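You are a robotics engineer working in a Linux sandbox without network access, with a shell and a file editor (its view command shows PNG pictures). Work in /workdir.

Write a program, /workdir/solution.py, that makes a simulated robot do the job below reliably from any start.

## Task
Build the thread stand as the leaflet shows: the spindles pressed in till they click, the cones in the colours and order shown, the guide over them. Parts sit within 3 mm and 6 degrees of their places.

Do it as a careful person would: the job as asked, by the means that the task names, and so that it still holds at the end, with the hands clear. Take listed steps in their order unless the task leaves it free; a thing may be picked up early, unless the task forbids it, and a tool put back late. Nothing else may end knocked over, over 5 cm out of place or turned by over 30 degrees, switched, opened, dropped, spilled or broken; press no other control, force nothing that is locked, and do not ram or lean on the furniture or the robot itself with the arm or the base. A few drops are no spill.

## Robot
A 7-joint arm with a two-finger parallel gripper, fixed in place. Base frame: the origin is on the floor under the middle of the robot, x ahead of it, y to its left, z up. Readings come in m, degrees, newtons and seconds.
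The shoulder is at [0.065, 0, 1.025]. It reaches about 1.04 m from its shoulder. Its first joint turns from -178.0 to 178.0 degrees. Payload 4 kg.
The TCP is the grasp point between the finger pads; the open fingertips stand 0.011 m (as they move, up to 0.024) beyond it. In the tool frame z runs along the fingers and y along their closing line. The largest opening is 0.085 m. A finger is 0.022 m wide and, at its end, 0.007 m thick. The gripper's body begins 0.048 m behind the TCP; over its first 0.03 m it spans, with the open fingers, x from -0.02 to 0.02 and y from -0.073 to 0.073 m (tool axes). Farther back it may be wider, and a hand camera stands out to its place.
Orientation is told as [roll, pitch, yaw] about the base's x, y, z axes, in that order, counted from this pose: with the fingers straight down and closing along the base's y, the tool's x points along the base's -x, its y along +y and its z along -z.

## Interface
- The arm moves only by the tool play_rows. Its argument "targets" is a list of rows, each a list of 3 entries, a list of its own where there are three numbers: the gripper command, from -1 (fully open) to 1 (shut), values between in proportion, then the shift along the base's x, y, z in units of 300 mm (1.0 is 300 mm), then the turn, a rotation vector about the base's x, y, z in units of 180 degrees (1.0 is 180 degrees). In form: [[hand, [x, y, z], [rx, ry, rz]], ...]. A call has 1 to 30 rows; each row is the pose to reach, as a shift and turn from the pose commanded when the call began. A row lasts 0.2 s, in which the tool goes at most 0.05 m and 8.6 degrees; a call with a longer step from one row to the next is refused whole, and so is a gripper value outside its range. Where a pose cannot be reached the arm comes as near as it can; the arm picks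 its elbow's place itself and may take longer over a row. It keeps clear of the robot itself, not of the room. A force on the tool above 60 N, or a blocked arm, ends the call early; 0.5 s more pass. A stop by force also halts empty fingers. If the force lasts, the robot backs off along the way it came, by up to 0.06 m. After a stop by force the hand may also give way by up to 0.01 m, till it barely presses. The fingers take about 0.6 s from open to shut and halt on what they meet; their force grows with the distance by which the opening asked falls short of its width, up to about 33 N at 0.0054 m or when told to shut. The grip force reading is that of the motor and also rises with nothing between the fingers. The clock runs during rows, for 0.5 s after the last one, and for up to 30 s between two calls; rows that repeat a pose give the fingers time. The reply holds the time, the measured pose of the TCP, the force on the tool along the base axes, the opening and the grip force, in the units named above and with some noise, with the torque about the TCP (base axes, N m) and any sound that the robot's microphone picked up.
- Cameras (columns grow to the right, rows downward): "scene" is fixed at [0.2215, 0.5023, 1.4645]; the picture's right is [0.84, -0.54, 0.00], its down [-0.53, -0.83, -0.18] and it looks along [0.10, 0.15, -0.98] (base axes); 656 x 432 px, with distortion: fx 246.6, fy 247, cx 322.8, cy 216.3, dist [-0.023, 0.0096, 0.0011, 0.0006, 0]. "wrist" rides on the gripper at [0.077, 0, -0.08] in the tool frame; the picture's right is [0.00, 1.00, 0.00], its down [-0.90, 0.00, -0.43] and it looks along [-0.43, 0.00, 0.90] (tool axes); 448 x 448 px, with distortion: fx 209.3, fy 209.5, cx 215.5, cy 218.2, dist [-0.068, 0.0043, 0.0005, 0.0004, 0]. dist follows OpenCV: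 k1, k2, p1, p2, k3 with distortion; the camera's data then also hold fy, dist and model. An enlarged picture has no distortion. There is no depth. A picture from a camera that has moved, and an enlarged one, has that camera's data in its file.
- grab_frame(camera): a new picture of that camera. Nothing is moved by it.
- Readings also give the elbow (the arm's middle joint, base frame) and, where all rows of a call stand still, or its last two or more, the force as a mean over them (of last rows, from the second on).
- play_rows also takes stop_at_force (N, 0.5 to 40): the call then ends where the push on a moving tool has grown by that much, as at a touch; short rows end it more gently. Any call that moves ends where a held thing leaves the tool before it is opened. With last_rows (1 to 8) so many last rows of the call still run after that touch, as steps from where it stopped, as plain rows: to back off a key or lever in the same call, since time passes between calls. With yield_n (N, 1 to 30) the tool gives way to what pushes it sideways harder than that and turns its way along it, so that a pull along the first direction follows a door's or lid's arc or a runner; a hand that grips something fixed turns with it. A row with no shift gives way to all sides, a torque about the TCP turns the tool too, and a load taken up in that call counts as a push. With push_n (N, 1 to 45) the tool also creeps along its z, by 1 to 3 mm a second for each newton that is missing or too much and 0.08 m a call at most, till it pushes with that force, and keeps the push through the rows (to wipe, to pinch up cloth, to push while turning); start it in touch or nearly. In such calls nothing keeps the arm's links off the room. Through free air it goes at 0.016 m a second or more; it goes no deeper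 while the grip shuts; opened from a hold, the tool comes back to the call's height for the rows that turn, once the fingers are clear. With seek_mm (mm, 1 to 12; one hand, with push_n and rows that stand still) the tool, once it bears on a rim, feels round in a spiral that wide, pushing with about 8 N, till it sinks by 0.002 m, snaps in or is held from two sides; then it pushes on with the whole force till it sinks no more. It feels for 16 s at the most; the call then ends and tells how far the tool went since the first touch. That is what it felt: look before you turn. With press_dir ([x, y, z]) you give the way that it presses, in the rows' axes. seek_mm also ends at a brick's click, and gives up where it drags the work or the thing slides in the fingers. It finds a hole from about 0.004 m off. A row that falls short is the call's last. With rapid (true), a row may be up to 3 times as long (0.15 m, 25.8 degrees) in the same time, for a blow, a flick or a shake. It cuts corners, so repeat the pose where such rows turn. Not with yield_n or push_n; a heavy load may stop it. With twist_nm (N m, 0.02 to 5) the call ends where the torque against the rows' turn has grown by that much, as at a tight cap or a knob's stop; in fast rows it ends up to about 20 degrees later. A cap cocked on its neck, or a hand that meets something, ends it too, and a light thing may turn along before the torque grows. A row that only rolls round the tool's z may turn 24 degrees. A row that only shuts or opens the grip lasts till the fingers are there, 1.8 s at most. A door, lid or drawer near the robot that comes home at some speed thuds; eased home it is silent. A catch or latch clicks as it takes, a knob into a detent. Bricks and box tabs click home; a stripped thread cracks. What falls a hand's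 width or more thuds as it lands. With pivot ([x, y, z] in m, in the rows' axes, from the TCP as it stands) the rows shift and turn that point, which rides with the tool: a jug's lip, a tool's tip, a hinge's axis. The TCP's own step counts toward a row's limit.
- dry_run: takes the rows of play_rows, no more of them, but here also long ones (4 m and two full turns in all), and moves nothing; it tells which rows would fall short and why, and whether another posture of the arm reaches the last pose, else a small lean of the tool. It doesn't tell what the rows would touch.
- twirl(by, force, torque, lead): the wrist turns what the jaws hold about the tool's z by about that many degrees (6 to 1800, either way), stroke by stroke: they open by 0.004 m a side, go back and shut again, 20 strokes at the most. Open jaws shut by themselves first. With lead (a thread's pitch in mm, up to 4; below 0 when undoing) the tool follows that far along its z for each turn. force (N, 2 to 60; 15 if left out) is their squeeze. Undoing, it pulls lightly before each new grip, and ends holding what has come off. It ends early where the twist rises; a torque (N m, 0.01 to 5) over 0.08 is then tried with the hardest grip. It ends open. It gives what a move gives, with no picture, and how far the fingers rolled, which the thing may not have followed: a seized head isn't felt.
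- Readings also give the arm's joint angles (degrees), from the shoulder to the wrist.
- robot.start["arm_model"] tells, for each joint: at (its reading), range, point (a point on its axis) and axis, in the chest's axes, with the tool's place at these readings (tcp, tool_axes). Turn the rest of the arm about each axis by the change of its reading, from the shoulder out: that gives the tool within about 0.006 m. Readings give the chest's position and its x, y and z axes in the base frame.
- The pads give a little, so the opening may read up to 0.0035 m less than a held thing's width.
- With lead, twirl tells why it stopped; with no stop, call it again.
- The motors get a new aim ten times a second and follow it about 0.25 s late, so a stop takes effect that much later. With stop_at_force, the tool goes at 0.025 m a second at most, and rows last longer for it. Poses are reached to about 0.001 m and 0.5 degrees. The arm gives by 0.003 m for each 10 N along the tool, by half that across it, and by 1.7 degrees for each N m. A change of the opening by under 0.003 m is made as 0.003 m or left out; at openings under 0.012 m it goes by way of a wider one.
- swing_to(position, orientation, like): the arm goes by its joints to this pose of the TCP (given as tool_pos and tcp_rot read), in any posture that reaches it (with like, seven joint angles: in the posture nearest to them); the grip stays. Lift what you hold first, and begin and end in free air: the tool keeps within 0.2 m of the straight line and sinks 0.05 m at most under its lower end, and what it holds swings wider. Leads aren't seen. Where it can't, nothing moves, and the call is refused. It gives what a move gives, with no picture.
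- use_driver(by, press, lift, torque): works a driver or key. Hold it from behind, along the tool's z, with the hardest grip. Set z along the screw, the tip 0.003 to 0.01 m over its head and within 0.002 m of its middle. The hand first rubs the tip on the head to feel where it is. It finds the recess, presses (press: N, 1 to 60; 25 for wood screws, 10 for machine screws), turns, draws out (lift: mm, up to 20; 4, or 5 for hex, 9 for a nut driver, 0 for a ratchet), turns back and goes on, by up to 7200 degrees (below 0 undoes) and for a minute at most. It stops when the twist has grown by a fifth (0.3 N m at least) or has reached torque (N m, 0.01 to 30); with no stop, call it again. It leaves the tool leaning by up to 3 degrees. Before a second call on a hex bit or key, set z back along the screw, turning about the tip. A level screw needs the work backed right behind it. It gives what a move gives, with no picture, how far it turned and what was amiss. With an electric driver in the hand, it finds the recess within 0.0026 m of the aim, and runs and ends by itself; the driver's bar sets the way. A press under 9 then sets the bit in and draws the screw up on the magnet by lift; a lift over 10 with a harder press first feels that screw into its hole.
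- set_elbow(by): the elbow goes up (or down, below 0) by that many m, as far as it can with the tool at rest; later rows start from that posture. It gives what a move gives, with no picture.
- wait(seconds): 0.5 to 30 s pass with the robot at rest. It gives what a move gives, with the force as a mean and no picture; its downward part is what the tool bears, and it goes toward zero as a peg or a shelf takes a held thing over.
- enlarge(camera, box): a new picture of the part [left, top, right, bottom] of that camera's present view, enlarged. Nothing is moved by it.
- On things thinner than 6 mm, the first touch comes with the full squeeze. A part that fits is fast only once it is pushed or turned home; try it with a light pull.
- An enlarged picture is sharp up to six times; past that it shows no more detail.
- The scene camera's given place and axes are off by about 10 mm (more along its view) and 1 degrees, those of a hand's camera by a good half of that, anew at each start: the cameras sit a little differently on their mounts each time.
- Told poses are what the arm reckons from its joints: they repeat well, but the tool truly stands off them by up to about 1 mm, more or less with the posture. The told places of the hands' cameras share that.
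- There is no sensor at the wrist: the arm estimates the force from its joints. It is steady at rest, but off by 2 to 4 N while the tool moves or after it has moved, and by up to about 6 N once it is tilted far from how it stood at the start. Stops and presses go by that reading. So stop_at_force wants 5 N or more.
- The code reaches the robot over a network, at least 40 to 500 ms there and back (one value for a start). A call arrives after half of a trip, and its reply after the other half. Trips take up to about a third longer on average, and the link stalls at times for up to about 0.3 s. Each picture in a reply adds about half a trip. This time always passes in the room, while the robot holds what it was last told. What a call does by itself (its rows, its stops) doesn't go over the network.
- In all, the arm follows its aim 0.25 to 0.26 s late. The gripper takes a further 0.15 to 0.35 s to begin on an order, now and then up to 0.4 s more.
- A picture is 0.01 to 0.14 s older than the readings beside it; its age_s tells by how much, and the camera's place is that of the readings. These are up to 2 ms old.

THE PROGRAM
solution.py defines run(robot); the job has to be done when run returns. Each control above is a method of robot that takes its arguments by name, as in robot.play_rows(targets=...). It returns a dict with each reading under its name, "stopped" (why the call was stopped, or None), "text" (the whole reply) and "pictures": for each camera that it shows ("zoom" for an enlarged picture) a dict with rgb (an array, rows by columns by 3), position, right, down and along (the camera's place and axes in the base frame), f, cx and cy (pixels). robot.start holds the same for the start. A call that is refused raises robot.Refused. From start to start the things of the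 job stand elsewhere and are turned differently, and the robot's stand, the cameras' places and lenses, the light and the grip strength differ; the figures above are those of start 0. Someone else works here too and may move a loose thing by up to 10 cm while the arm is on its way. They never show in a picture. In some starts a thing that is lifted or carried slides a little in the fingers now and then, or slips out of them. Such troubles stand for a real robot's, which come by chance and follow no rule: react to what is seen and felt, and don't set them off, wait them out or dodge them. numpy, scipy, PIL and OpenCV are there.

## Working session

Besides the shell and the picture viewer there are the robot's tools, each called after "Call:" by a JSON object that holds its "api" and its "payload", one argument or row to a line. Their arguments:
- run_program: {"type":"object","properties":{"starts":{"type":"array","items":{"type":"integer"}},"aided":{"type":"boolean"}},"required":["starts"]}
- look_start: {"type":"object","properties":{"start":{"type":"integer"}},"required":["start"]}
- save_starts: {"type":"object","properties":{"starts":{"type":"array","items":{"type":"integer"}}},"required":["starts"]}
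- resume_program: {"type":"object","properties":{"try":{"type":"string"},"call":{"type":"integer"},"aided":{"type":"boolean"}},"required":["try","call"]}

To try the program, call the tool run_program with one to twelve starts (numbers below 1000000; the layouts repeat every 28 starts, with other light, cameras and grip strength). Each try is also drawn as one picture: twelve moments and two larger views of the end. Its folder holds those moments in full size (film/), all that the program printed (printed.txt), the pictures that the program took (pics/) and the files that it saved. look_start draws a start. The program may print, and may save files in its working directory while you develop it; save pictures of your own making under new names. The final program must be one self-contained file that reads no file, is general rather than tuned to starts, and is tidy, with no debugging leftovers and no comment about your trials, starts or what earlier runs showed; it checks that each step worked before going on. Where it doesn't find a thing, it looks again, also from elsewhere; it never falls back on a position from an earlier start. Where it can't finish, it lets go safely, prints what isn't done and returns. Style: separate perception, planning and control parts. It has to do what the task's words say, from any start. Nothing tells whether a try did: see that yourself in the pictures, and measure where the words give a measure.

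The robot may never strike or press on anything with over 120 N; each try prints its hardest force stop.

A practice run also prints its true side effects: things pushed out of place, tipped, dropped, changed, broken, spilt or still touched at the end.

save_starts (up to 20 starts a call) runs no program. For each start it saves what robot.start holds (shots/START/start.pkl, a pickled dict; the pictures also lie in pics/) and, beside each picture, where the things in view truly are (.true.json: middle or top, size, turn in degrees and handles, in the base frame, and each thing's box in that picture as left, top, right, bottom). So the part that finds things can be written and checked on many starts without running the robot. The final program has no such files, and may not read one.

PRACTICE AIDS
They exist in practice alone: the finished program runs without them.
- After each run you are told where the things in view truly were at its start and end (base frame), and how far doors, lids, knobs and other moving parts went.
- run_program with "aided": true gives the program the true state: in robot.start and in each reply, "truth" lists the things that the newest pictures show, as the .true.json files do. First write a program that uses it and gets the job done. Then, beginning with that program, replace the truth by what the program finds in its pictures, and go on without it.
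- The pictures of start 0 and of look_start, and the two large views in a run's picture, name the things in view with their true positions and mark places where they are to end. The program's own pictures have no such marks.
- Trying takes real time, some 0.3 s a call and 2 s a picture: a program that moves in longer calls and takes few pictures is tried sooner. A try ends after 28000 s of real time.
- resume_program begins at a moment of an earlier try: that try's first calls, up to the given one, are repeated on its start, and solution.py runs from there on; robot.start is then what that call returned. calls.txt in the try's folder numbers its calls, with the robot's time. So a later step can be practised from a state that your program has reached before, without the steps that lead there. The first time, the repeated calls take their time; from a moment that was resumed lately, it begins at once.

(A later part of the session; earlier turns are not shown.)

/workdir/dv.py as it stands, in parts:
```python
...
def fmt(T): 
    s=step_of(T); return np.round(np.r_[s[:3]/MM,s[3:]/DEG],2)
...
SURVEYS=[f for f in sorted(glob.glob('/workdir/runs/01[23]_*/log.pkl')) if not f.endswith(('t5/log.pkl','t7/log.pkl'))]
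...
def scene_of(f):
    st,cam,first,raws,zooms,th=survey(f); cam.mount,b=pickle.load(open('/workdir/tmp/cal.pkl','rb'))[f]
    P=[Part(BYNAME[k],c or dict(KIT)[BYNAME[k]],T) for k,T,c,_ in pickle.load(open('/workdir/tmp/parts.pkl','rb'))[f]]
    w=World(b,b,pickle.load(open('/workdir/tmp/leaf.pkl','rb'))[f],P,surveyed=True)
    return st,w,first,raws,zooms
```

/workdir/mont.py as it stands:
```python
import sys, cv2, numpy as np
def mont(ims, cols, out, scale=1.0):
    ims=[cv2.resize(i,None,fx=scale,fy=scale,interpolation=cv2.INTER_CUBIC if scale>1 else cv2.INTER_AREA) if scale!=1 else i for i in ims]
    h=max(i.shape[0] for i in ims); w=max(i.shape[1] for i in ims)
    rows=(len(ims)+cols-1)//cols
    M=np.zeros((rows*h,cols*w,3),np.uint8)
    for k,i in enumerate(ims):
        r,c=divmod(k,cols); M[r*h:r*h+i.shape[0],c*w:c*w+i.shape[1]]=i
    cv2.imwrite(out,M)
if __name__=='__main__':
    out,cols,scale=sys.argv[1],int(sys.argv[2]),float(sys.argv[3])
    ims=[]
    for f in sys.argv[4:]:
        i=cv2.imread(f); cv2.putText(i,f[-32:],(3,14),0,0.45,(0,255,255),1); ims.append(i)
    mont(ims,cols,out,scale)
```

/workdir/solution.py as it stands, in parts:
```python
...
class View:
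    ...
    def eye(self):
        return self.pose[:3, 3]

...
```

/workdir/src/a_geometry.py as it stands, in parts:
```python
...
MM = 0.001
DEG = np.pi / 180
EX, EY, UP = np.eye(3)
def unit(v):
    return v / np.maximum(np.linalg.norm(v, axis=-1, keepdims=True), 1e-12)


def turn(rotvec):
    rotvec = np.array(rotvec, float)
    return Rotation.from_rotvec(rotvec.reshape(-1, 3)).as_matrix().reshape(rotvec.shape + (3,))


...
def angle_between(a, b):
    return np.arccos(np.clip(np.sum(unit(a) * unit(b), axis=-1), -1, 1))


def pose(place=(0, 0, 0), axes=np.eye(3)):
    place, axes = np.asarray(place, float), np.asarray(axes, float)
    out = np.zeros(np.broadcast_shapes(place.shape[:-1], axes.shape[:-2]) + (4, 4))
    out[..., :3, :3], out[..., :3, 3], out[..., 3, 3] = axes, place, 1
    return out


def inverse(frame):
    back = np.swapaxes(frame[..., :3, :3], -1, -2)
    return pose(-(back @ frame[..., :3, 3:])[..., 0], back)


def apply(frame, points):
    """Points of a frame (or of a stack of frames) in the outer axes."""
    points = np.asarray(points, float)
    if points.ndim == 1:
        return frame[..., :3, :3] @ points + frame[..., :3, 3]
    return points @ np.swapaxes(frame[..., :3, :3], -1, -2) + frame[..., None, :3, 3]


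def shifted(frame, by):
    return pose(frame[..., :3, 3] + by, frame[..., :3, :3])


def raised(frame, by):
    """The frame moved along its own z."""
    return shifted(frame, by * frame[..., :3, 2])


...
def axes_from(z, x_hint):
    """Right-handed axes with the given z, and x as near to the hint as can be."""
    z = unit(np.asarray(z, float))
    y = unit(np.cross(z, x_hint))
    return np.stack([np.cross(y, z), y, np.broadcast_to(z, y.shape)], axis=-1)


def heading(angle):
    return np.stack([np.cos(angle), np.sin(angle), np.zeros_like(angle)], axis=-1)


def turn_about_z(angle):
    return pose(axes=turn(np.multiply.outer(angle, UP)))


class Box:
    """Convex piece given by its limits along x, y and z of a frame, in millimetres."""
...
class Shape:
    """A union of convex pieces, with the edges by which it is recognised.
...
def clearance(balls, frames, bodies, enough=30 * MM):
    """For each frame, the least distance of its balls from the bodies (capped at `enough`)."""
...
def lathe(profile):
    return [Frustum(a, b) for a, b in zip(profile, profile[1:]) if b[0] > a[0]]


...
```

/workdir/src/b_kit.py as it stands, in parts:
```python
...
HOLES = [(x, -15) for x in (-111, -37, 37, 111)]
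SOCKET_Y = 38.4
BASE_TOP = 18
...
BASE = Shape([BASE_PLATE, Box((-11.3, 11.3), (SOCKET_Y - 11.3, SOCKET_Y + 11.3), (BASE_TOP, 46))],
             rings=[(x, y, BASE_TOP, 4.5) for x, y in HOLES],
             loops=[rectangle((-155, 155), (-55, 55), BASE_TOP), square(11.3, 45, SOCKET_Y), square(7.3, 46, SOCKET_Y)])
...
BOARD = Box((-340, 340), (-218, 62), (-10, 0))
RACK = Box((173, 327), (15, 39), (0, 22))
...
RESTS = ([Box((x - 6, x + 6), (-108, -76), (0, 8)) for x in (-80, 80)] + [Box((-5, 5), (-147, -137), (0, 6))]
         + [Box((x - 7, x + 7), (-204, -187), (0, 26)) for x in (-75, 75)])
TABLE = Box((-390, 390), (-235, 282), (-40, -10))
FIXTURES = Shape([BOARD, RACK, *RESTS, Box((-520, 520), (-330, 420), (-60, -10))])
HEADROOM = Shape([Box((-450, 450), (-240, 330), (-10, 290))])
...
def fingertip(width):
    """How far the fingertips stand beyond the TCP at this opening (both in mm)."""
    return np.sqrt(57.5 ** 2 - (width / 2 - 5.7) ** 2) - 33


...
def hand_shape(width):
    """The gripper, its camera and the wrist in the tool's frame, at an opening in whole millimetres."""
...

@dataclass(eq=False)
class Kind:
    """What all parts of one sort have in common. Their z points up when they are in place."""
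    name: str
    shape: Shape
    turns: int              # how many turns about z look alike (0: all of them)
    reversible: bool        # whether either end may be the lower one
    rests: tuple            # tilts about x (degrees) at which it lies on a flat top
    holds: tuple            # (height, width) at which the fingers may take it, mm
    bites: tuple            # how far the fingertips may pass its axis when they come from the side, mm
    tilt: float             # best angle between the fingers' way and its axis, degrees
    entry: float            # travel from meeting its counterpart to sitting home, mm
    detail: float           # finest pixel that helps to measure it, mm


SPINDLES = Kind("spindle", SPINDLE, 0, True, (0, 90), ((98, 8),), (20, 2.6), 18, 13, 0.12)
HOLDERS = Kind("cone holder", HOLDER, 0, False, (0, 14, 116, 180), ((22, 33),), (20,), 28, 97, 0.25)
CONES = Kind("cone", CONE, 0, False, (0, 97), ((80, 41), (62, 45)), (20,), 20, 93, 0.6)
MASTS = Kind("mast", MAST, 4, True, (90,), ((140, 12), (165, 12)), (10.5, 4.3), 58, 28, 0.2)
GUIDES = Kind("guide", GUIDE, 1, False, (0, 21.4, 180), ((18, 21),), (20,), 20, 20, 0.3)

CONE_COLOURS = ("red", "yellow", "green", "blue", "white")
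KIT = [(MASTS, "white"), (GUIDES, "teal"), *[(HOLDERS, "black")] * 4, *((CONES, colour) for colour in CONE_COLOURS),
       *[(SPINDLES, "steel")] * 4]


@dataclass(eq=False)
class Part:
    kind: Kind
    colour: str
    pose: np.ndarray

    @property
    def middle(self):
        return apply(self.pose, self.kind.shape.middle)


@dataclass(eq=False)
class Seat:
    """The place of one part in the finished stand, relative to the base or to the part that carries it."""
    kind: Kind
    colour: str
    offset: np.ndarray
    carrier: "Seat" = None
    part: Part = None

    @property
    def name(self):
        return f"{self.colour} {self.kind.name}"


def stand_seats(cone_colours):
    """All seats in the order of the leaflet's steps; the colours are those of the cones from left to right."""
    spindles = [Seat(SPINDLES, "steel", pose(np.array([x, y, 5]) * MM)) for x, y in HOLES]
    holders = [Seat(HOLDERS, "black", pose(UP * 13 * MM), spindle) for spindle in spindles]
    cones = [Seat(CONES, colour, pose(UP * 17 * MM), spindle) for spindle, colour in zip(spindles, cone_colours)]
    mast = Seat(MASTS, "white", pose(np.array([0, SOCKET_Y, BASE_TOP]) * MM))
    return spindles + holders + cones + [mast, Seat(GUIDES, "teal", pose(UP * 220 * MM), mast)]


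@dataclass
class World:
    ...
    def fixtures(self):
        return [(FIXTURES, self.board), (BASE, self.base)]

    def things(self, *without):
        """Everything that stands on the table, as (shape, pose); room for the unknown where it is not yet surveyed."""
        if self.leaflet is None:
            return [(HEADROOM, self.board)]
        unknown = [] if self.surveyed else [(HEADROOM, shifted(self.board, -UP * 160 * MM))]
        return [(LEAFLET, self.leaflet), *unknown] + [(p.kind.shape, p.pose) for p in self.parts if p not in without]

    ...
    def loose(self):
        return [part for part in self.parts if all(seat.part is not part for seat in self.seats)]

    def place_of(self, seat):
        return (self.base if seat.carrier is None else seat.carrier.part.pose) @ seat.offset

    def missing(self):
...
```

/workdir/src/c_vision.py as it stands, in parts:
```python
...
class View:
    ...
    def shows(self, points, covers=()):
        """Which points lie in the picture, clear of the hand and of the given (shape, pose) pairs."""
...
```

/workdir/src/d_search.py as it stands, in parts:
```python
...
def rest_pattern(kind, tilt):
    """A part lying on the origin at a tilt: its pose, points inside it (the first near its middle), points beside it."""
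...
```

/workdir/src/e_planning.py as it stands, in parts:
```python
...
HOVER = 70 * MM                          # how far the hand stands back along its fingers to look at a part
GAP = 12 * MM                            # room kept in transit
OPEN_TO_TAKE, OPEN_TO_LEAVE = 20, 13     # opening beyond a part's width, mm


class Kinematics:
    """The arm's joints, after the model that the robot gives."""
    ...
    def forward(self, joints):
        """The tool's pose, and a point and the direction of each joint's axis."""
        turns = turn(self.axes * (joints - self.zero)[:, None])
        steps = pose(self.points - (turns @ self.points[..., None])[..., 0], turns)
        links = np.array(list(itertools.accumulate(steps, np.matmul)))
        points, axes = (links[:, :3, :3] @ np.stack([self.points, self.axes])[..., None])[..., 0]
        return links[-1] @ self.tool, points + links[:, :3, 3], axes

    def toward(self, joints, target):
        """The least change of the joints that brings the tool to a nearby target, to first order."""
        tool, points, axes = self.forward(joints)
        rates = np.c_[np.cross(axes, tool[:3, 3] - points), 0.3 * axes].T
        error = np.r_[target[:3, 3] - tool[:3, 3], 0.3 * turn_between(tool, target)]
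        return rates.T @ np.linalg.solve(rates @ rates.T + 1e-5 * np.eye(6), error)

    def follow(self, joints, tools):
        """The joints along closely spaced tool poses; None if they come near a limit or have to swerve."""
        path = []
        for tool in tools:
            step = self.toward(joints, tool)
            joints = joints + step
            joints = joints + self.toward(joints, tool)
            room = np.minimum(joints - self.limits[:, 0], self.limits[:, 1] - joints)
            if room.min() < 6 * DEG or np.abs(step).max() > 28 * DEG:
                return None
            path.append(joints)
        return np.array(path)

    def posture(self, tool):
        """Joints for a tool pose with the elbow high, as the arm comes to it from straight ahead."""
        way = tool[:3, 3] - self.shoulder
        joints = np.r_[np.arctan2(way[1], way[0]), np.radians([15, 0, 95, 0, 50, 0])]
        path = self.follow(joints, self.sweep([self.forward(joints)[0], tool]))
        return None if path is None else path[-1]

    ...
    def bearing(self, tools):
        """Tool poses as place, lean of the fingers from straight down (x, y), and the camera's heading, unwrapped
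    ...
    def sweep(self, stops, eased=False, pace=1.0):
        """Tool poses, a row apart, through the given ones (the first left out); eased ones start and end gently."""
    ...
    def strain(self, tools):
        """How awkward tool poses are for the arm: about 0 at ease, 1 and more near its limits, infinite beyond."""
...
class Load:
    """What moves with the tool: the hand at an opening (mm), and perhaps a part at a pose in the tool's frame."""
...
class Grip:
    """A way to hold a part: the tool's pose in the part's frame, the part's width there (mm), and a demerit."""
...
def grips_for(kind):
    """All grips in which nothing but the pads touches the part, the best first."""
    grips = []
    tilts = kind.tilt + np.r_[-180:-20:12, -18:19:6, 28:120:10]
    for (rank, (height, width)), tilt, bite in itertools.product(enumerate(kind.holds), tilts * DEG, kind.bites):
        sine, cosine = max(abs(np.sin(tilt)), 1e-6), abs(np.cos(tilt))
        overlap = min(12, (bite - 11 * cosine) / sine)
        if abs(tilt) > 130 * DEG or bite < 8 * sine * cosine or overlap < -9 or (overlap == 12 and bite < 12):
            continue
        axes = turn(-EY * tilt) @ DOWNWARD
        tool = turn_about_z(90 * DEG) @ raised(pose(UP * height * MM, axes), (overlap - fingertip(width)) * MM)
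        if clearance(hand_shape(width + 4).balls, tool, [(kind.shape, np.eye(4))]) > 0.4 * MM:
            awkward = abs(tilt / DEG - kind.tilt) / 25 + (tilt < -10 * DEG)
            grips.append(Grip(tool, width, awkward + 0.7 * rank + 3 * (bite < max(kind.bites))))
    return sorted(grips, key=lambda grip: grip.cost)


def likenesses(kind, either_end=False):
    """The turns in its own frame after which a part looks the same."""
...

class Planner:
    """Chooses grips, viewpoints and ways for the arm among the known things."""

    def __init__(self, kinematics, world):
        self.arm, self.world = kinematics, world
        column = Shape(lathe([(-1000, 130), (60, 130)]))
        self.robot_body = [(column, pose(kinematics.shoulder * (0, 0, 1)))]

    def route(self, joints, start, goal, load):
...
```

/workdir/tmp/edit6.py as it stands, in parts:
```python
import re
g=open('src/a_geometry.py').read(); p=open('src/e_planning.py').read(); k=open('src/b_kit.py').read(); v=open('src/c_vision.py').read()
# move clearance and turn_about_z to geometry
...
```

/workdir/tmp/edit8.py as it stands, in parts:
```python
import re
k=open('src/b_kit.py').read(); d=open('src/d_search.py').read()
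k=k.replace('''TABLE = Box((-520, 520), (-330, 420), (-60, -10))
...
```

View /workdir/tmp/m1.png

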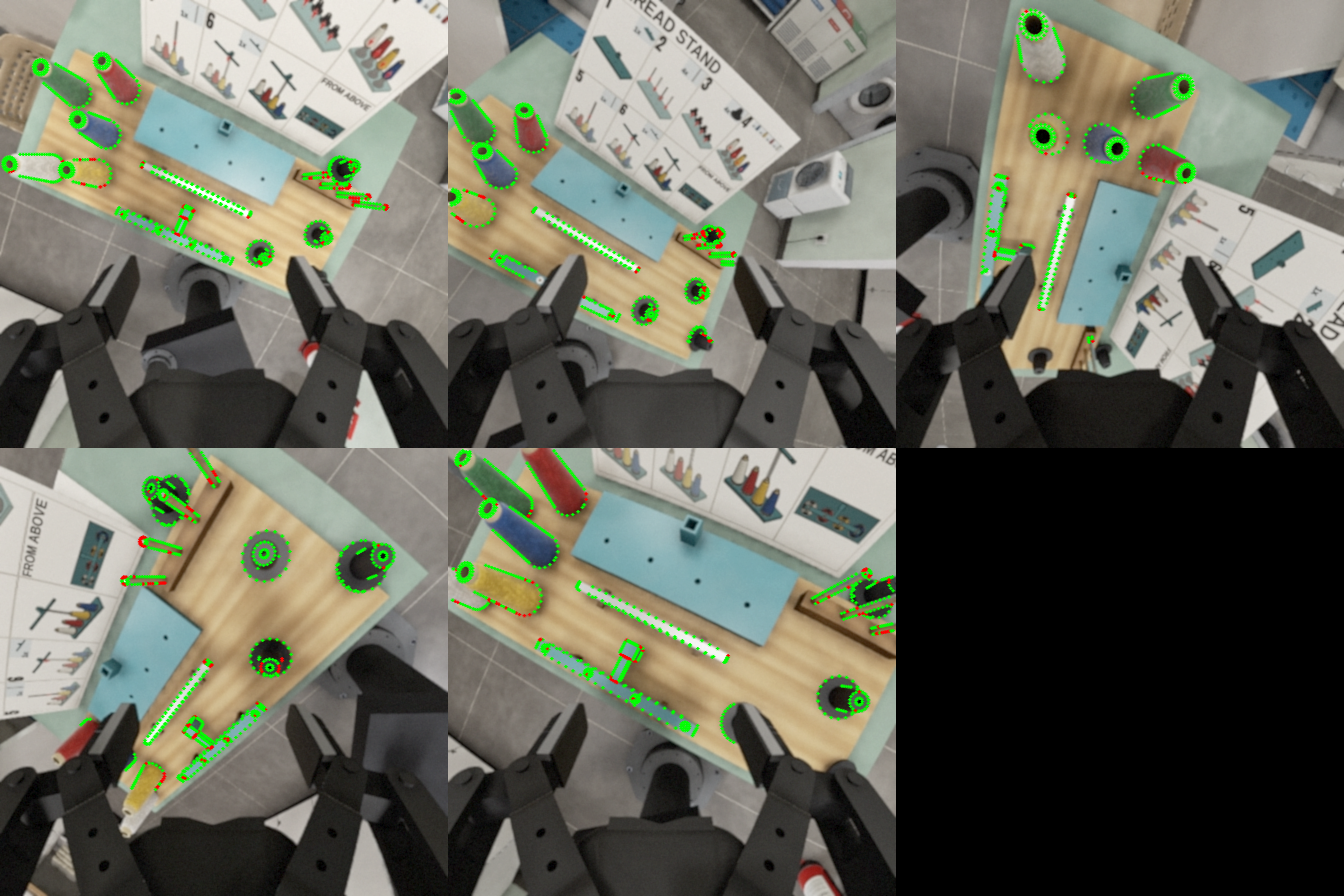

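```bash
cd /workdir && python3 - <<'E'
p='src/e_planning.py'; s=open(p).read()
s=s.replace('''GAP = 12 * MM                            # room kept in transit
OPEN_TO_TAKE, OPEN_TO_LEAVE = 20, 13     # opening beyond a part's width, mm
''','''LIFT = 45 * MM                           # straight rise after taking a part, and height of arrival over its place
GAP = 12 * MM                            # room kept in transit
CRUISE = 125 * MM                        # least height over the board in transit: above any loose part
OPENINGS = (20, 13, 7)                   # opening beyond a part's width, mm, as room allows
POLE = np.array([-0.072, 0.15])          # the upright on the robot's stand, which the elbow has to keep away from
''')
s=s.replace('''        path = []
        for tool in tools:
            step = self.toward(joints, tool)
            joints = joints + step
            joints = joints + self.toward(joints, tool)
            room = np.minimum(joints - self.limits[:, 0], self.limits[:, 1] - joints)
            if room.min() < 6 * DEG or np.abs(step).max() > 28 * DEG:
                return None
            path.append(joints)
        return np.array(path)
''','''        path, least = [], np.minimum(self.freedom(joints) - 0.1, 1)
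        for tool in tools:
            step = self.toward(joints, tool)
            joints = joints + step
            joints = joints + self.toward(joints, tool)
            if (self.freedom(joints) < least).any() or np.abs(step).max() > 28 * DEG:
                return None
            path.append(joints)
        return np.array(path)

    def freedom(self, joints):
        """How far each joint is from its limits and the upper arm from the pole; 1 is just enough."""
        upper_arm = np.linspace(self.shoulder, self.forward(joints)[1][3], 6)
        from_pole = np.linalg.norm(upper_arm[:, :2] - POLE, axis=1).min()
        from_limits = np.minimum(joints - self.limits[:, 0], self.limits[:, 1] - joints)
        return np.r_[from_limits / (6 * DEG), (from_pole - 115 * MM) / (22 * MM)]
''')
s=s.replace('''        """Joints for a tool pose with the elbow high, as the arm comes to it from straight ahead."""
        way = tool[:3, 3] - self.shoulder
        joints = np.r_[np.arctan2(way[1], way[0]), np.radians([15, 0, 95, 0, 50, 0])]
''','''        """Joints for a tool pose with the elbow high and swung away from the pole."""
        way = tool[:3, 3] - self.shoulder
        joints = np.radians([0, 20, 25, 90, -10, 60, 0]) + np.eye(7)[0] * (np.arctan2(way[1], way[0]) - 30 * DEG)
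''')
open(p,'w').write(s)
E
cat > tmp/t21.py <<'E'
from dv import *
from g_job import *
st,w,first,raws,zooms=scene_of(SURVEYS[0]); K=Kinematics(st)
print(np.degrees(K.limits).T, K.shoulder)
for q in ([90,20,0,90,0,60,0],[70,20,-25,90,10,60,0],[70,20,25,90,-10,60,0],[60,20,25,90,-10,60,0],[50,25,40,90,-15,60,0],[110,20,-25,90,10,60,0]):
    T,P,A=K.forward(np.radians(q)); print(q,T[:3,3],np.degrees(np.arctan2(*(T[:3,3]-K.shoulder)[[1,0]])).round(),'elbow',P[3],np.degrees(np.arctan2(*(P[3]-K.shoulder)[[1,0]])).round(),T[:3,2],K.bearing(T)[1]/DEG,K.freedom(np.radians(q))[-1])
E
./py tmp/t21.py
```

```text
[[-175. -126. -175.   12. -175. -117. -175.]
 [ 175.  126.  175.  145.  175.  117.  175.]] [0.07 0.   1.02]
[90, 20, 0, 90, 0, 60, 0] [0.06 0.49 1.01] 91.0 elbow [0.07 0.14 1.42] 90.0 [-0.    0.17 -0.98] -0.786992728608149 1.0234405237860043
[70, 20, -25, 90, 10, 60, 0] [0.07 0.49 1.02] 89.0 elbow [0.11 0.13 1.42] 70.0 [-0.    0.21 -0.98] 7.759645574016048 3.005360960533787
[70, 20, 25, 90, -10, 60, 0] [0.37 0.4  1.02] 52.0 elbow [0.12 0.14 1.42] 70.0 [ 0.14  0.16 -0.98] -9.256746627011768 3.000807250684781
[60, 20, 25, 90, -10, 60, 0] [0.43 0.34 1.02] 42.0 elbow [0.14 0.12 1.42] 59.0 [ 0.16  0.13 -0.98] -9.17739049091518 3.6079509727186827
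[50, 25, 40, 90, -15, 60, 0] [0.54 0.18 1.  ] 21.0 elbow [0.18 0.13 1.4 ] 49.0 [ 0.19 -0.   -0.98] -12.77215520346982 3.9617698033533606
[110, 20, -25, 90, 10, 60, 0] [-0.25  0.38  1.02] 129.0 elbow [0.02 0.14 1.42] 110.0 [-0.14  0.16 -0.98] 7.869951382671875 -1.114690205760906
```

```bash
cd /workdir && python3 - <<'E'
p='src/e_planning.py'; s=open(p).read()
s=s.replace("joints = np.radians([0, 20, 25, 90, -10, 60, 0]) + np.eye(7)[0] * (np.arctan2(way[1], way[0]) - 30 * DEG)",
"joints = np.r_[np.arctan2(way[1], way[0]) - 24 * DEG, np.radians([20, -32, 90, 12, 60, 0])]")
s=s.replace('''        tool = turn_about_z(90 * DEG) @ raised(pose(UP * height * MM, axes), (overlap - fingertip(width)) * MM)
        if clearance(hand_shape(width + 4).balls, tool, [(kind.shape, np.eye(4))]) > 0.4 * MM:
            awkward = abs(tilt / DEG - kind.tilt) / 25 + (tilt < -10 * DEG)
            grips.append(Grip(tool, width, awkward + 0.7 * rank + 3 * (bite < max(kind.bites))))
''','''        cost = abs(tilt / DEG - kind.tilt) / 25 + (tilt < -10 * DEG) + 0.7 * rank + 3 * (bite < max(kind.bites))
        for side in (90, 270) if kind.turns == 1 else (90,):
            tool = turn_about_z(side * DEG) @ raised(pose(UP * height * MM, axes), (overlap - fingertip(width)) * MM)
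            if clearance(hand_shape(width + 4).balls, tool, [(kind.shape, np.eye(4))]) > 0.4 * MM:
                grips.append(Grip(tool, width, cost))
''')
i=s.index("class Planner:")
s=s[:i]+'''@dataclass
class Transfer:
    """A way to bring a part to a seat: the grip, the opening to come with (mm), and the tool poses at both ends."""
    part: Part
    seat: Seat
    grip: Grip
    opening: float
    take: np.ndarray
    leave: np.ndarray
    cost: float

    @property
    def load(self):
        return Load(self.grip.width, self.part, inverse(self.grip.tool))


class Planner:
    """Chooses grips, viewpoints and ways for the arm among the known things."""

    def __init__(self, kinematics, world):
        self.arm, self.world = kinematics, world
        column, pole = Shape(lathe([(0, 130), (1085, 130)])), Shape(lathe([(0, 25), (2000, 25)]))
        self.robot_body = [(column, np.eye(4)), (pole, pose([*POLE, 0]))]

    def hub(self):
        """A tool pose high over the table, and the arm's best posture there."""
        out = unit((apply(self.world.board, BOARD.centre) - self.arm.shoulder) * (1, 1, 0))
        place = (self.arm.shoulder + 0.48 * out) * (1, 1, 0) + UP * (self.world.board[2, 3] + 360 * MM)
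        tool = pose(place, axes_from(-UP, out))
        return tool, self.arm.posture(tool)

    def route(self, joints, start, goal, load):
        """A free way from one tool pose to another, as its stops and the joints at its end; None if there is none."""
        bodies = self.world.bodies(load.part) + self.robot_body
        balls = load.balls
        at_ends = min(clearance(balls, np.array([start, goal]), bodies).min() - 1.5 * MM, GAP)
        far = np.linalg.norm((goal - start)[:2, 3]) > 80 * MM
        for stops in self.detours(start, goal):
            sweeps = [self.arm.sweep(pair, pace=0.35) for pair in itertools.pairwise(stops)]
            level = np.concatenate(sweeps[1:-1] or sweeps)
            if far and (apply(level, balls[:, :3])[..., 2] - balls[:, 3]).min() < self.world.board[2, 3] + CRUISE:
                continue
            if (clearance(balls, level, bodies).min() < (GAP if far else at_ends)
                    or clearance(balls, np.concatenate([sweeps[0], sweeps[-1]]), bodies).min() < at_ends):
                continue
            path = self.follow(joints, stops)
            if path is not None:
                return stops[1:], path[-1]
        return None

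    def detours(self, start, goal):
        """Ways to try: straight, then up, across and down at growing heights, with or without a bend."""
        yield [start, goal]
        middle = self.arm.sweep([start, goal], pace=0.2)
        middle = middle[len(middle) // 2]
        toward_front = self.world.board[:3, 1] * -70 * MM
        outward = unit((middle[:3, 3] - self.arm.shoulder) * (1, 1, 0)) * 110 * MM
        for rise, bend in sorted(itertools.product(np.r_[0:120:20, 120:330:40] * MM, range(4)),
                                 key=lambda way: way[0] + 70 * MM * (way[1] > 0)):
            level = max(start[2, 3], goal[2, 3]) + rise
            over = [shifted(tool, UP * (level - tool[2, 3])) for tool in (start, middle, goal)]
            via = [shifted(over[1], (toward_front, outward, -outward)[bend - 1])] if bend else []
            stops = [start, over[0], *via, over[2], goal]
            if np.isfinite(self.arm.strain(np.array(stops[1:-1]))).all() or rise == 0:
                yield stops

    def follow(self, joints, stops):
        """The joints along straight moves through the stops, if the arm gets there with its links clear."""
        path = self.arm.follow(joints, self.arm.sweep(stops))
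        if path is None:
            return None
        links = np.vstack([self.arm.links(joints) for joints in path[::-2]])
        return path if clearance(links, np.eye(4), self.world.bodies()) > GAP else None

    def viewpoints(self, aim, eye, roll, mount):
        """Tool poses, best first, from which the camera looks at a point from about the given place.

        roll: wished heading of the camera's side of the hand, counted from the way out from the robot.
        mount: the camera's pose in the tool's frame.
        """
        swerves = np.array(list(itertools.product(np.r_[-36:37:12] * DEG, repeat=2)))
        swerves, spins, scales = (np.array(a) for a in zip(*itertools.product(
            swerves, np.arange(18) * 20 * DEG, (1.0, 0.85, 1.15))))
        axes = axes_from(aim - eye, EX) @ turn(np.c_[swerves, 0 * spins]) @ turn(spins[:, None] * UP)
        places = aim - axes[..., 2] * np.linalg.norm(aim - eye) * scales[:, None]
        tools = pose(places, axes @ turn(EX * -13 * DEG)) @ inverse(mount)
        cost = (self.arm.strain(tools) + (swerves ** 2).sum(1) / (18 * DEG) ** 2 + 5 * np.abs(scales - 1)
                + ((self.arm.bearing(tools)[1] - roll) / (40 * DEG)) ** 2)
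        tools = tools[np.argsort(cost)[:min(200, np.isfinite(cost).sum())]]
        if not len(tools):
            return tools
        return tools[clearance(Load(85).balls, tools, self.world.bodies() + self.robot_body) > 1.5 * GAP]

    def sights(self, load, leave, seat, view_from):
        """Two tool poses, apart from each other and near the seat's mouth, that show it beside the held part."""
        mouth = self.world.mouth_of(seat) + heading(np.arange(8) * np.pi / 4) * 8 * MM
        back = unit((mouth.mean(0) - view_from(leave).eye) * (1, 1, 0))
        axes = np.array([np.cross(UP, back), back, UP]) * MM
        chosen = []
        for side in (1, -1):
            offsets = np.array(list(itertools.product(side * np.r_[20, 10, 0, 32], np.r_[0:61:12], (14, 28, 42))))
            tools = shifted(leave, UP * seat.entry + offsets @ axes)
            room = clearance(load.balls, tools, self.world.bodies(load.part) + self.robot_body)
            cost = np.abs(offsets - (20 * side, 0, 0)) @ (1.5, 1, 0.7) + 1e3 * (room < 8 * MM)
            cost += 1e3 * np.isinf(self.arm.strain(tools))
            for k, tool in enumerate(tools):
                covers = [(load.part.kind.shape, tool @ load.held)]
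                cost[k] += 150 * (1 - view_from(tool).shows(mouth, covers).mean())
            chosen.append(tools[cost.argmin()] if cost.min() < 1e3 else shifted(leave, UP * (seat.entry + GAP)))
        return chosen

    def stances(self, tools, width, opening, lift, part):
        """A demerit for each tool pose at which to take or leave a part (infinite: impossible).

        The hand has to come and go along its fingers at the opening, and to rise by `lift` while it holds.
        """
        backed = np.stack([raised(tools, -back) for back in np.linspace(0, HOVER, 4)], axis=1)
        lifted = np.stack([shifted(tools, UP * lift * share) for share in (0, 0.15, 0.5, 1)], axis=1)
        cost = np.max([self.arm.strain(poses) for poses in (tools, backed[:, -1], lifted[:, -1])], axis=0)
        cost += (OPENINGS[0] - opening) / 12
        for bodies, wanted, weight in ((self.world.fixtures(), 4 * MM, 0.6),
                                       (self.world.things(part) + self.robot_body, 12 * MM, 5.0)):
            for hand, poses in ((Load(width + opening), backed), (Load(width), lifted)):
                left = np.flatnonzero(np.isfinite(cost))
                if len(left):
                    room = clearance(hand.balls, poses[left], bodies, wanted).min(1)
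                    cost[left] += np.where(room > 0.25 * wanted, weight * (1 - room / wanted) ** 2, np.inf)
        return cost

    def takings(self, grip, part):
        """The best ways to take a part by a grip, as (demerit, tool pose, opening)."""
        tools = part.pose @ likenesses(part.kind, either_end=True) @ grip.tool
        costs = np.array([self.stances(tools, grip.width, opening, LIFT, part) for opening in OPENINGS])
        return [(costs[:, k].min(), tools[k], OPENINGS[costs[:, k].argmin()])
                for k in np.argsort(costs.min(0))[:4] if np.isfinite(costs[:, k].min())]

    def leavings(self, grip, part, seat):
        """The best ways to leave a part, held by a grip, in a seat, as (demerit, tool pose)."""
        tools = self.world.place_of(seat) @ likenesses(part.kind) @ grip.tool
        costs = self.stances(tools, grip.width, OPENINGS[1], seat.entry + LIFT, part)
        return [(costs[k], tools[k]) for k in np.argsort(costs)[:6] if np.isfinite(costs[k])]

    def swing(self, start, goal):
        return np.linalg.norm(np.diff(self.arm.bearing(np.array([start, goal]))[0][:, 3:], axis=0))

    def transfers(self, parts, seats):
        """Ways to bring any of the parts, which are of one kind, to a seat for its colour, the best first."""
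        found = []
        for grip in grips_for(seats[0].kind):
            if len(found) > 30 and grip.cost > min(way.cost for way in found) + 0.8:
                break
            leavings = {}
            for part in parts:
                for (take_cost, take, opening), seat in itertools.product(self.takings(grip, part), seats):
                    if seat.colour != part.colour:
                        continue
                    if seat not in leavings:
                        leavings[seat] = self.leavings(grip, part, seat)[:3]
                    found += [Transfer(part, seat, grip, opening, take, leave,
                                       grip.cost + take_cost + leave_cost + 0.15 * self.swing(take, leave))
                              for leave_cost, leave in leavings[seat]]
        return sorted(found, key=lambda way: way.cost)

    def parkings(self, part):
        """Free, level places on the board for a part, in each way that it can rest, as seats."""
        xs, ys = np.meshgrid(*(np.arange(low + 30 * MM, high, 25 * MM) for low, high in BOARD.corners[[0, -1], :2].T))
        spots = apply(self.world.board, np.c_[xs.ravel(), ys.ravel(), 0 * xs.ravel()])
        bodies = self.world.things(part) + [(FITTINGS, self.world.board), (BASE, self.world.base)]
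        shape, places = part.kind.shape, []
        for tilt in part.kind.parks:
            for yaw in np.arange(8 if tilt % 180 or part.kind.turns else 1) * 45 * DEG:
                frames = pose(spots) @ turn_about_z(yaw) @ rest_pattern(part.kind, tilt)[0]
                corners = apply(inverse(self.world.board) @ frames, shape.corners) - BOARD.centre
                inland = (BOARD.half - np.abs(corners))[..., :2].min((1, 2))
                room = np.minimum(clearance(shape.balls, frames, bodies, 80 * MM), 2 * inland + 10 * MM)
                for _ in range(2 if tilt % 180 else 5):
                    if room.max() > 12 * MM:
                        places.append(frames[room.argmax()])
                        room[np.linalg.norm(spots - spots[room.argmax()], axis=1) < 90 * MM] = 0
        return [Seat(part.kind, part.colour, inverse(self.world.base) @ place, entry=GAP) for place in places]

    def onward_cost(self, part, parking, seats):
        """The least demerit of bringing a part from a parking place to one of the seats."""
        resting = part.pose
        part.pose = self.world.place_of(parking)
        ways = self.transfers([part], seats)
        part.pose = resting
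        return ways[0].cost if ways else np.inf

    def staged_transfers(self, part, seats):
        """Ways to park a part where it is handier for the seats, the best first; their demerits count both stages."""
        ways = [way for parking in self.parkings(part) for way in self.transfers([part], [parking])[:4]]
        onward = {parking: self.onward_cost(part, parking, seats) for parking in {way.seat for way in ways}}
        for way in ways:
            way.cost += onward[way.seat]
        return sorted((way for way in ways if np.isfinite(way.cost)), key=lambda way: way.cost)

    def rehearse(self, joints, tool, way):
        """Whether the arm, from these joints, can carry out the whole of a transfer."""
        hover, lifted = raised(way.take, -HOVER), shifted(way.take, UP * LIFT)
        coming = self.route(joints, tool, hover, Load(way.grip.width + way.opening))
        taking = coming and self.follow(coming[1], [hover, way.take, lifted])
        return taking is not None and self.delivers(taking[-1], lifted, way.leave, way.seat, way.load)

    def delivers(self, joints, tool, leave, seat, load):
        above = shifted(leave, UP * (seat.entry + LIFT))
        going = self.route(joints, tool, above, load)
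        return going is not None and self.follow(going[1], [above, leave, raised(leave, -HOVER)]) is not None

    def delivery(self, joints, tool, load, seats):
        """The best seat for the held part that the arm can serve, and the tool's pose there; None if there is none."""
        grip = Grip(inverse(load.held), load.width)
        ways = [(cost + 1.5 * self.swing(tool, leave), seat, leave)
                for seat in seats for cost, leave in self.leavings(grip, load.part, seat)]
        for _, seat, leave in sorted(ways, key=lambda way: way[0])[:12]:
            if self.delivers(joints, tool, leave, seat, load):
                return seat, leave
        return None
'''
open(p,'w').write(s)

p='src/b_kit.py'; s=open(p).read()
s=s.replace('''FIXTURES = Shape([BOARD, RACK, *RESTS, Box((-520, 520), (-330, 420), (-60, -10))])''','''FITTINGS = Shape([RACK, *RESTS])
FIXTURES = Shape([BOARD, RACK, *RESTS, Box((-520, 520), (-330, 420), (-60, -10))])''')
s=s.replace('''    rests: tuple            # tilts about x (degrees) at which it lies on a flat top
''','''    rests: tuple            # tilts about x (degrees) at which it may be found
    parks: tuple            # those at which it can be put down on a flat top
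''')
s=s.replace('''    entry: float            # travel from meeting its counterpart to sitting home, mm
''','')
s=s.replace('''(0, 90), ((98, 8),), (20, 2.6), 18, 13, 0.12)''','''(0, 90), (90,), ((98, 8),), (20, 2.6), 18, 0.12)''')
s=s.replace('''(0, 14, 116, 180), ((22, 33),), (20,), 28, 97, 0.25)''','''(0, 14, 116, 180), (0, 116), ((22, 33),), (20,), 28, 0.25)''')
s=s.replace('''(0, 97), ((80, 41), (62, 45)), (20,), 20, 93, 0.6)''','''(0, 97), (0, 97), ((80, 41), (62, 45)), (20,), 20, 0.6)''')
s=s.replace('''(90,), ((140, 12), (165, 12)), (10.5, 4.3), 58, 28, 0.2)''','''(90,), (90,), ((140, 12), (165, 12)), (10.5, 4.3), 58, 0.2)''')
s=s.replace('''(0, 21.4, 180), ((18, 21),), (20,), 20, 20, 0.3)''','''(0, 21.4, 180), (21.4, 180), ((18, 21),), (20,), 20, 0.3)''')
s=s.replace('''    """The place of one part in the finished stand, relative to the base or to the part that carries it."""
    kind: Kind
    colour: str
    offset: np.ndarray
''','''    """A place for a part, relative to the base or to the part that carries it.

    entry: the part's travel from meeting its counterpart, at the seat's mouth, to sitting home.
    """
    kind: Kind
    colour: str
    offset: np.ndarray
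    entry: float
''')
i=s.index("def stand_seats"); k=s.index("@dataclass\nclass World")
s=s[:i]+'''def stand_seats(cone_colours):
    """All seats in the order of the leaflet's steps; the colours are those of the cones from left to right."""
    spindles = [Seat(SPINDLES, "steel", pose(np.array([x, y, 5]) * MM), 13 * MM) for x, y in HOLES]
    holders = [Seat(HOLDERS, "black", pose(UP * 13 * MM), 97 * MM, spindle) for spindle in spindles]
    cones = [Seat(CONES, colour, pose(UP * 17 * MM), 93 * MM, spindle) for spindle, colour in zip(spindles, cone_colours)]
    mast = Seat(MASTS, "white", pose(np.array([0, SOCKET_Y, BASE_TOP]) * MM), 28 * MM)
    return spindles + holders + cones + [mast, Seat(GUIDES, "teal", pose(UP * 220 * MM), 20 * MM, mast)]


'''+s[k:]
s=s.replace('''        return (self.base if seat.carrier is None else seat.carrier.part.pose) @ seat.offset
''','''        """A part's pose in a seat; on a carrier that leans, upright under the carrier's top."""
        if seat.carrier is None:
            return self.base @ seat.offset
        mouth = raised(seat.carrier.part.pose @ seat.offset, seat.entry)
        return pose(mouth[:3, 3] - UP * seat.entry, axes_from(UP, mouth[:3, 0]))

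    def mouth_of(self, seat):
        return self.place_of(seat)[:3, 3] + UP * seat.entry
''')
open(p,'w').write(s)
E
cat > tmp/t22.py <<'E'
# offline planning of the whole job
from dv import *
from g_job import *
def plan_all(st,w,verbose=True):
    K=Kinematics(st); P=Planner(K,w); w.seats=stand_seats(['white','red','yellow','blue'])
    hub,qh=P.hub(); tool,q=hub,qh; out=[]
    for kind in (SPINDLES,HOLDERS,CONES,MASTS,GUIDES):
        for _ in range(8):
            seats=[s for s in w.seats if s.kind is kind and s.part is None]
            if not seats: break
            t0=time.time(); parts=[p for p in w.loose() if p.kind is kind and p.colour in [s.colour for s in seats]]
            ways=P.transfers(parts,seats); got=None
            for stage in (0,1):
                for n,way in enumerate(ways[:20]):
                    if P.rehearse(q,tool,way): got=(way,n,''); break
                    if P.rehearse(qh,hub,way): got=(way,n,'HUB'); tool,q=hub,qh; break
                if got or stage: break
                ways=P.staged_transfers(parts[0],seats)
            if not got: out.append(f'FAIL {kind.name} {parts[0].colour} {len(ways)} {fmt(inverse(w.base)@parts[0].pose)} {time.time()-t0:.0f}s'); 
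            if not got:
                seats[0].part=parts[0]; s0=[s for s in seats if s.colour==parts[0].colour][0]; seats[0].part=None; s0.part=parts[0]; parts[0].pose=w.place_of(s0); continue
            way,n,tag=got
            hover,lifted=raised(way.take,-HOVER),shifted(way.take,UP*LIFT); above=shifted(way.leave,UP*(way.seat.entry+LIFT))
            q=P.route(q,tool,hover,Load(way.grip.width+way.opening))[1]; q=P.follow(q,[hover,way.take,lifted])[-1]
            q=P.route(q,lifted,above,way.load)[1]; tool=raised(way.leave,-HOVER); q=P.follow(q,[above,way.leave,tool])[-1]
            way.part.pose=w.place_of(way.seat); way.seat.part=way.part
            lean=lambda T:angle_between(-UP,T[:3,2])/DEG
            out.append(f"{way.part.colour[:3]}{kind.name[0]}{'' if way.seat in w.seats else '(PARK)'} c{way.cost:.1f} {lean(way.take):.0f}/{lean(way.leave):.0f}{'' if way.opening==20 else ' o%d'%way.opening}{' n%d'%n if n else ''}{tag} {time.time()-t0:.0f}s")
    return out
if __name__=='__main__':
  for f in SURVEYS[int(sys.argv[1]):int(sys.argv[2])]:
    st,w,first,raws,zooms=scene_of(f)
    print(f[14:-8],' | '.join(plan_all(st,w)),flush=True)
E
(timeout 550 ./py tmp/t22.py 0 7 > tmp/o1 2>&1 &  timeout 550 ./py tmp/t22.py 7 14 > tmp/o2 2>&1; wait); cat tmp/o1 tmp/o2
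```

```text
012_start0 stes c0.7 18/18 4s | stes c0.7 18/18 3s | stes c0.7 18/18 2s | stes c0.6 18/18 1s | blac c1.1 34/34 5s | blac c1.6 34/34HUB 4s | blac c1.8 44/34 3s | blac c2.1 34/34 1s | whic c0.6 20/20 4s | bluc c0.6 20/20 3s | yelc c0.7 20/20 1s | FAIL cone red 0 [-262.5   103.28   17.6   -83.97   56.51   37.63] 6s | whim c6.1 20/70 2s | teag c3.0 20/20 0s
012_start18 stes c0.7 18/18 3s | stes c0.7 18/18 3s | stes c0.7 18/18 2s | stes c0.6 18/18 1s | blac c1.2 34/34 4s | blac c1.7 34/34 n2 4s | blac c1.8 28/28 2s | blac c2.3 28/28 1s | yelc c0.6 20/20 4s | bluc c0.6 20/20 2s | whic c0.9 26/26 1s | redc c1.3 32/32 1s | whim c6.1 20/70 n1 2s | teag c3.3 46/26 1s
012_start22 stes c0.7 18/18 4s | stes c0.8 18/18 3s | stes c0.8 18/18 2s | stes c0.7 18/18 1s | blac c1.2 36/34 5s | blac c1.4 34/34 3s | blac c1.6 36/34 2s | blac c2.3 34/34HUB 1s | bluc c0.7 20/20 6s | redc c0.7 20/20 3s | yelc c1.0 26/26 2s | whic c1.3 32/32 1s | whim c15.4 16/74HUB 2s | teag c2.6 20/20 0s
012_start6 stes c0.7 18/18 5s | stes c0.7 18/18 3s | stes c0.7 18/18 2s | stes c0.6 18/18 1s | blac c1.0 34/34 5s | blac c1.2 34/34HUB 4s | blac c1.9 37/28 2s | blac c2.2 40/40 2s | yelc c0.6 20/20 5s | whic c0.6 20/20 3s | bluc c0.6 20/20 2s | FAIL cone red 0 [-289.64   96.3    16.54  -92.84   24.2    24.32] 4s | whim c17.7 16/74 2s | teag(PARK) c5.0 0/1 9s | teag c3.0 41/20 0s
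013_start1 stes c0.7 18/18 5s | stes c0.7 18/18 4s | stes c0.8 18/18 3s | stes c0.6 18/18 1s | blac c1.1 34/34 6s | blac c1.2 21/34 n1HUB 5s | blac c2.0 40/40HUB 4s | blac c2.1 28/28 2s | redc c0.6 20/20 7s | bluc c0.6 20/20 6s | whic c0.7 20/20 4s | yelc c0.7 20/20 2s | whim c10.2 20/70 3s | teag c3.3 20/20 1s
013_start10 stes c0.7 18/18 5s | stes c0.7 18/18 4s | stes c0.8 18/18 3s | stes c0.6 18/18 1s | blac c1.1 34/34 5s | blac c1.2 34/34 n1HUB 5s | blac c2.1 35/28 n3 3s | blac c2.4 40/40 2s | whic c0.6 20/20HUB 8s | bluc c0.7 20/20 5s | yelc c0.8 20/20 3s | redc c1.3 28/32 1s | whim c7.4 20/70 o7 2s | teag c3.4 14/14 0s
013_start11 stes c0.7 18/18 4s | stes c0.7 18/18 3s | stes c0.7 18/18 2s | stes c0.6 18/18 1s | blac c1.0 34/34 5s | blac c1.2 34/34HUB 4s | blac c1.9 34/28 3s | blac c2.2 34/34 2s | whic c0.6 20/20 6s | bluc c0.6 20/20 5s | redc c0.7 20/20 3s | yelc c0.7 20/20 2s | whim c5.6 20/70 2s | teag c3.2 20/20 0s
013_start14 stes c0.7 18/18 4s | stes c0.7 18/18 4s | stes c0.7 18/18 2s | stes c0.6 18/18 1s | blac c1.4 34/34 n2 7s | blac c1.7 34/34 n8HUB 9s | blac c1.9 46/34 2s | blac c2.3 34/34 n1HUB 1s | whic c0.6 20/20 6s | bluc c0.6 20/20 4s | yelc c0.7 20/20 2s | redc c1.0 20/20 1s | FAIL mast white 0 [119.8  -92.35  13.08  67.9  -69.98 -67.96] 15s | teag c3.1 6/14 0s
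013_start2 stes c0.8 18/18 3s | stes c0.8 18/18 2s | stes c0.8 18/18 1s | stes c0.7 18/18 1s | blac c1.0 34/34 5s | blac c1.5 34/34 4s | blac c1.7 28/28 2s | blac c1.9 28/28 1s | yelc c0.6 20/20 5s | bluc c0.7 20/20 3s | whic c0.8 20/20 2s | redc c1.2 26/26 1s | whim c16.7 16/74 2s | teag c3.5 32/32 0s
013_start27 stes c0.7 18/18 4s | stes c0.7 18/18 3s | stes c0.7 18/18 2s | stes c0.6 18/18 1s | blac c1.1 34/34 5s | blac c1.3 34/34HUB 5s | blac c2.1 34/34 n2 3s | blac c2.3 34/34HUB 2s | whic c0.6 20/20HUB 7s | bluc c0.6 20/20 4s | yelc c0.8 20/20 2s | FAIL cone red 0 [-266.38   87.4    17.69  -84.73   52.02   42.86] 7s | whim c17.8 16/74 o13 2s | teag(PARK) c4.9 1/1 8s | teag c4.2 35/14 n1 1s
013_start3 stes c0.7 18/18 5s | stes c0.7 18/18 3s | stes c0.7 18/18 2s | stes c0.6 18/18 1s | blac c1.1 34/34 6s | blac c1.5 34/34HUB 5s | blac c1.7 28/28 3s | blac c2.1 28/28 1s | whic c0.6 20/20 5s | bluc c0.6 20/20 5s | yelc c0.7 20/20 3s | redc c1.3 28/32 1s | whim c9.7 20/70 n2 3s | teag c3.3 26/26HUB 1s
013_start4 stes c0.7 18/18 6s | stes c0.8 18/18 4s | stes c0.8 18/18 3s | stes c0.6 18/18 1s | blac c1.1 34/34 5s | blac c1.2 22/34 n1HUB 4s | blac c2.0 46/40 n3 3s | blac c2.3 34/34HUB 2s | redc c0.6 20/20 7s | yelc c0.7 20/20HUB 6s | whic c0.7 20/20 4s | bluc c0.7 20/20HUB 3s | whim c7.3 20/70 o7 2s | teag c3.4 14/14 0s
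013_start8 stes c0.7 18/18 4s | stes c0.7 18/18 3s | stes c0.7 18/18 2s | stes c0.6 18/18 1s | blac c1.2 25/34 5s | blac c1.6 34/34 n1HUB 5s | blac c1.7 34/34 3s | blac c1.9 47/34 1s | whic c0.6 20/20 6s | bluc c0.6 20/20 5s | yelc c0.7 20/20 3s | redc c0.9 26/26 1s | FAIL mast white 0 [119.96 -91.67  13.66  68.19 -70.11 -68.07] 16s | teag c3.0 20/20 0s
013_start9 stes c0.7 18/18 4s | stes c0.7 18/18 3s | stes c0.8 18/18 2s | stes c0.6 18/18 1s | blac c1.1 34/34 4s | blac c1.1 25/34HUB 3s | blac c2.0 40/40HUB 3s | blac c2.1 28/28 2s | whic c0.6 20/20 5s | bluc c0.7 20/20 4s | yelc c0.7 20/20 2s | FAIL cone red 0 [-276.82   97.34   17.37  -95.45   20.27   26.71] 5s | whim c18.2 16/74 2s | teag c3.3 20/20 0s
```

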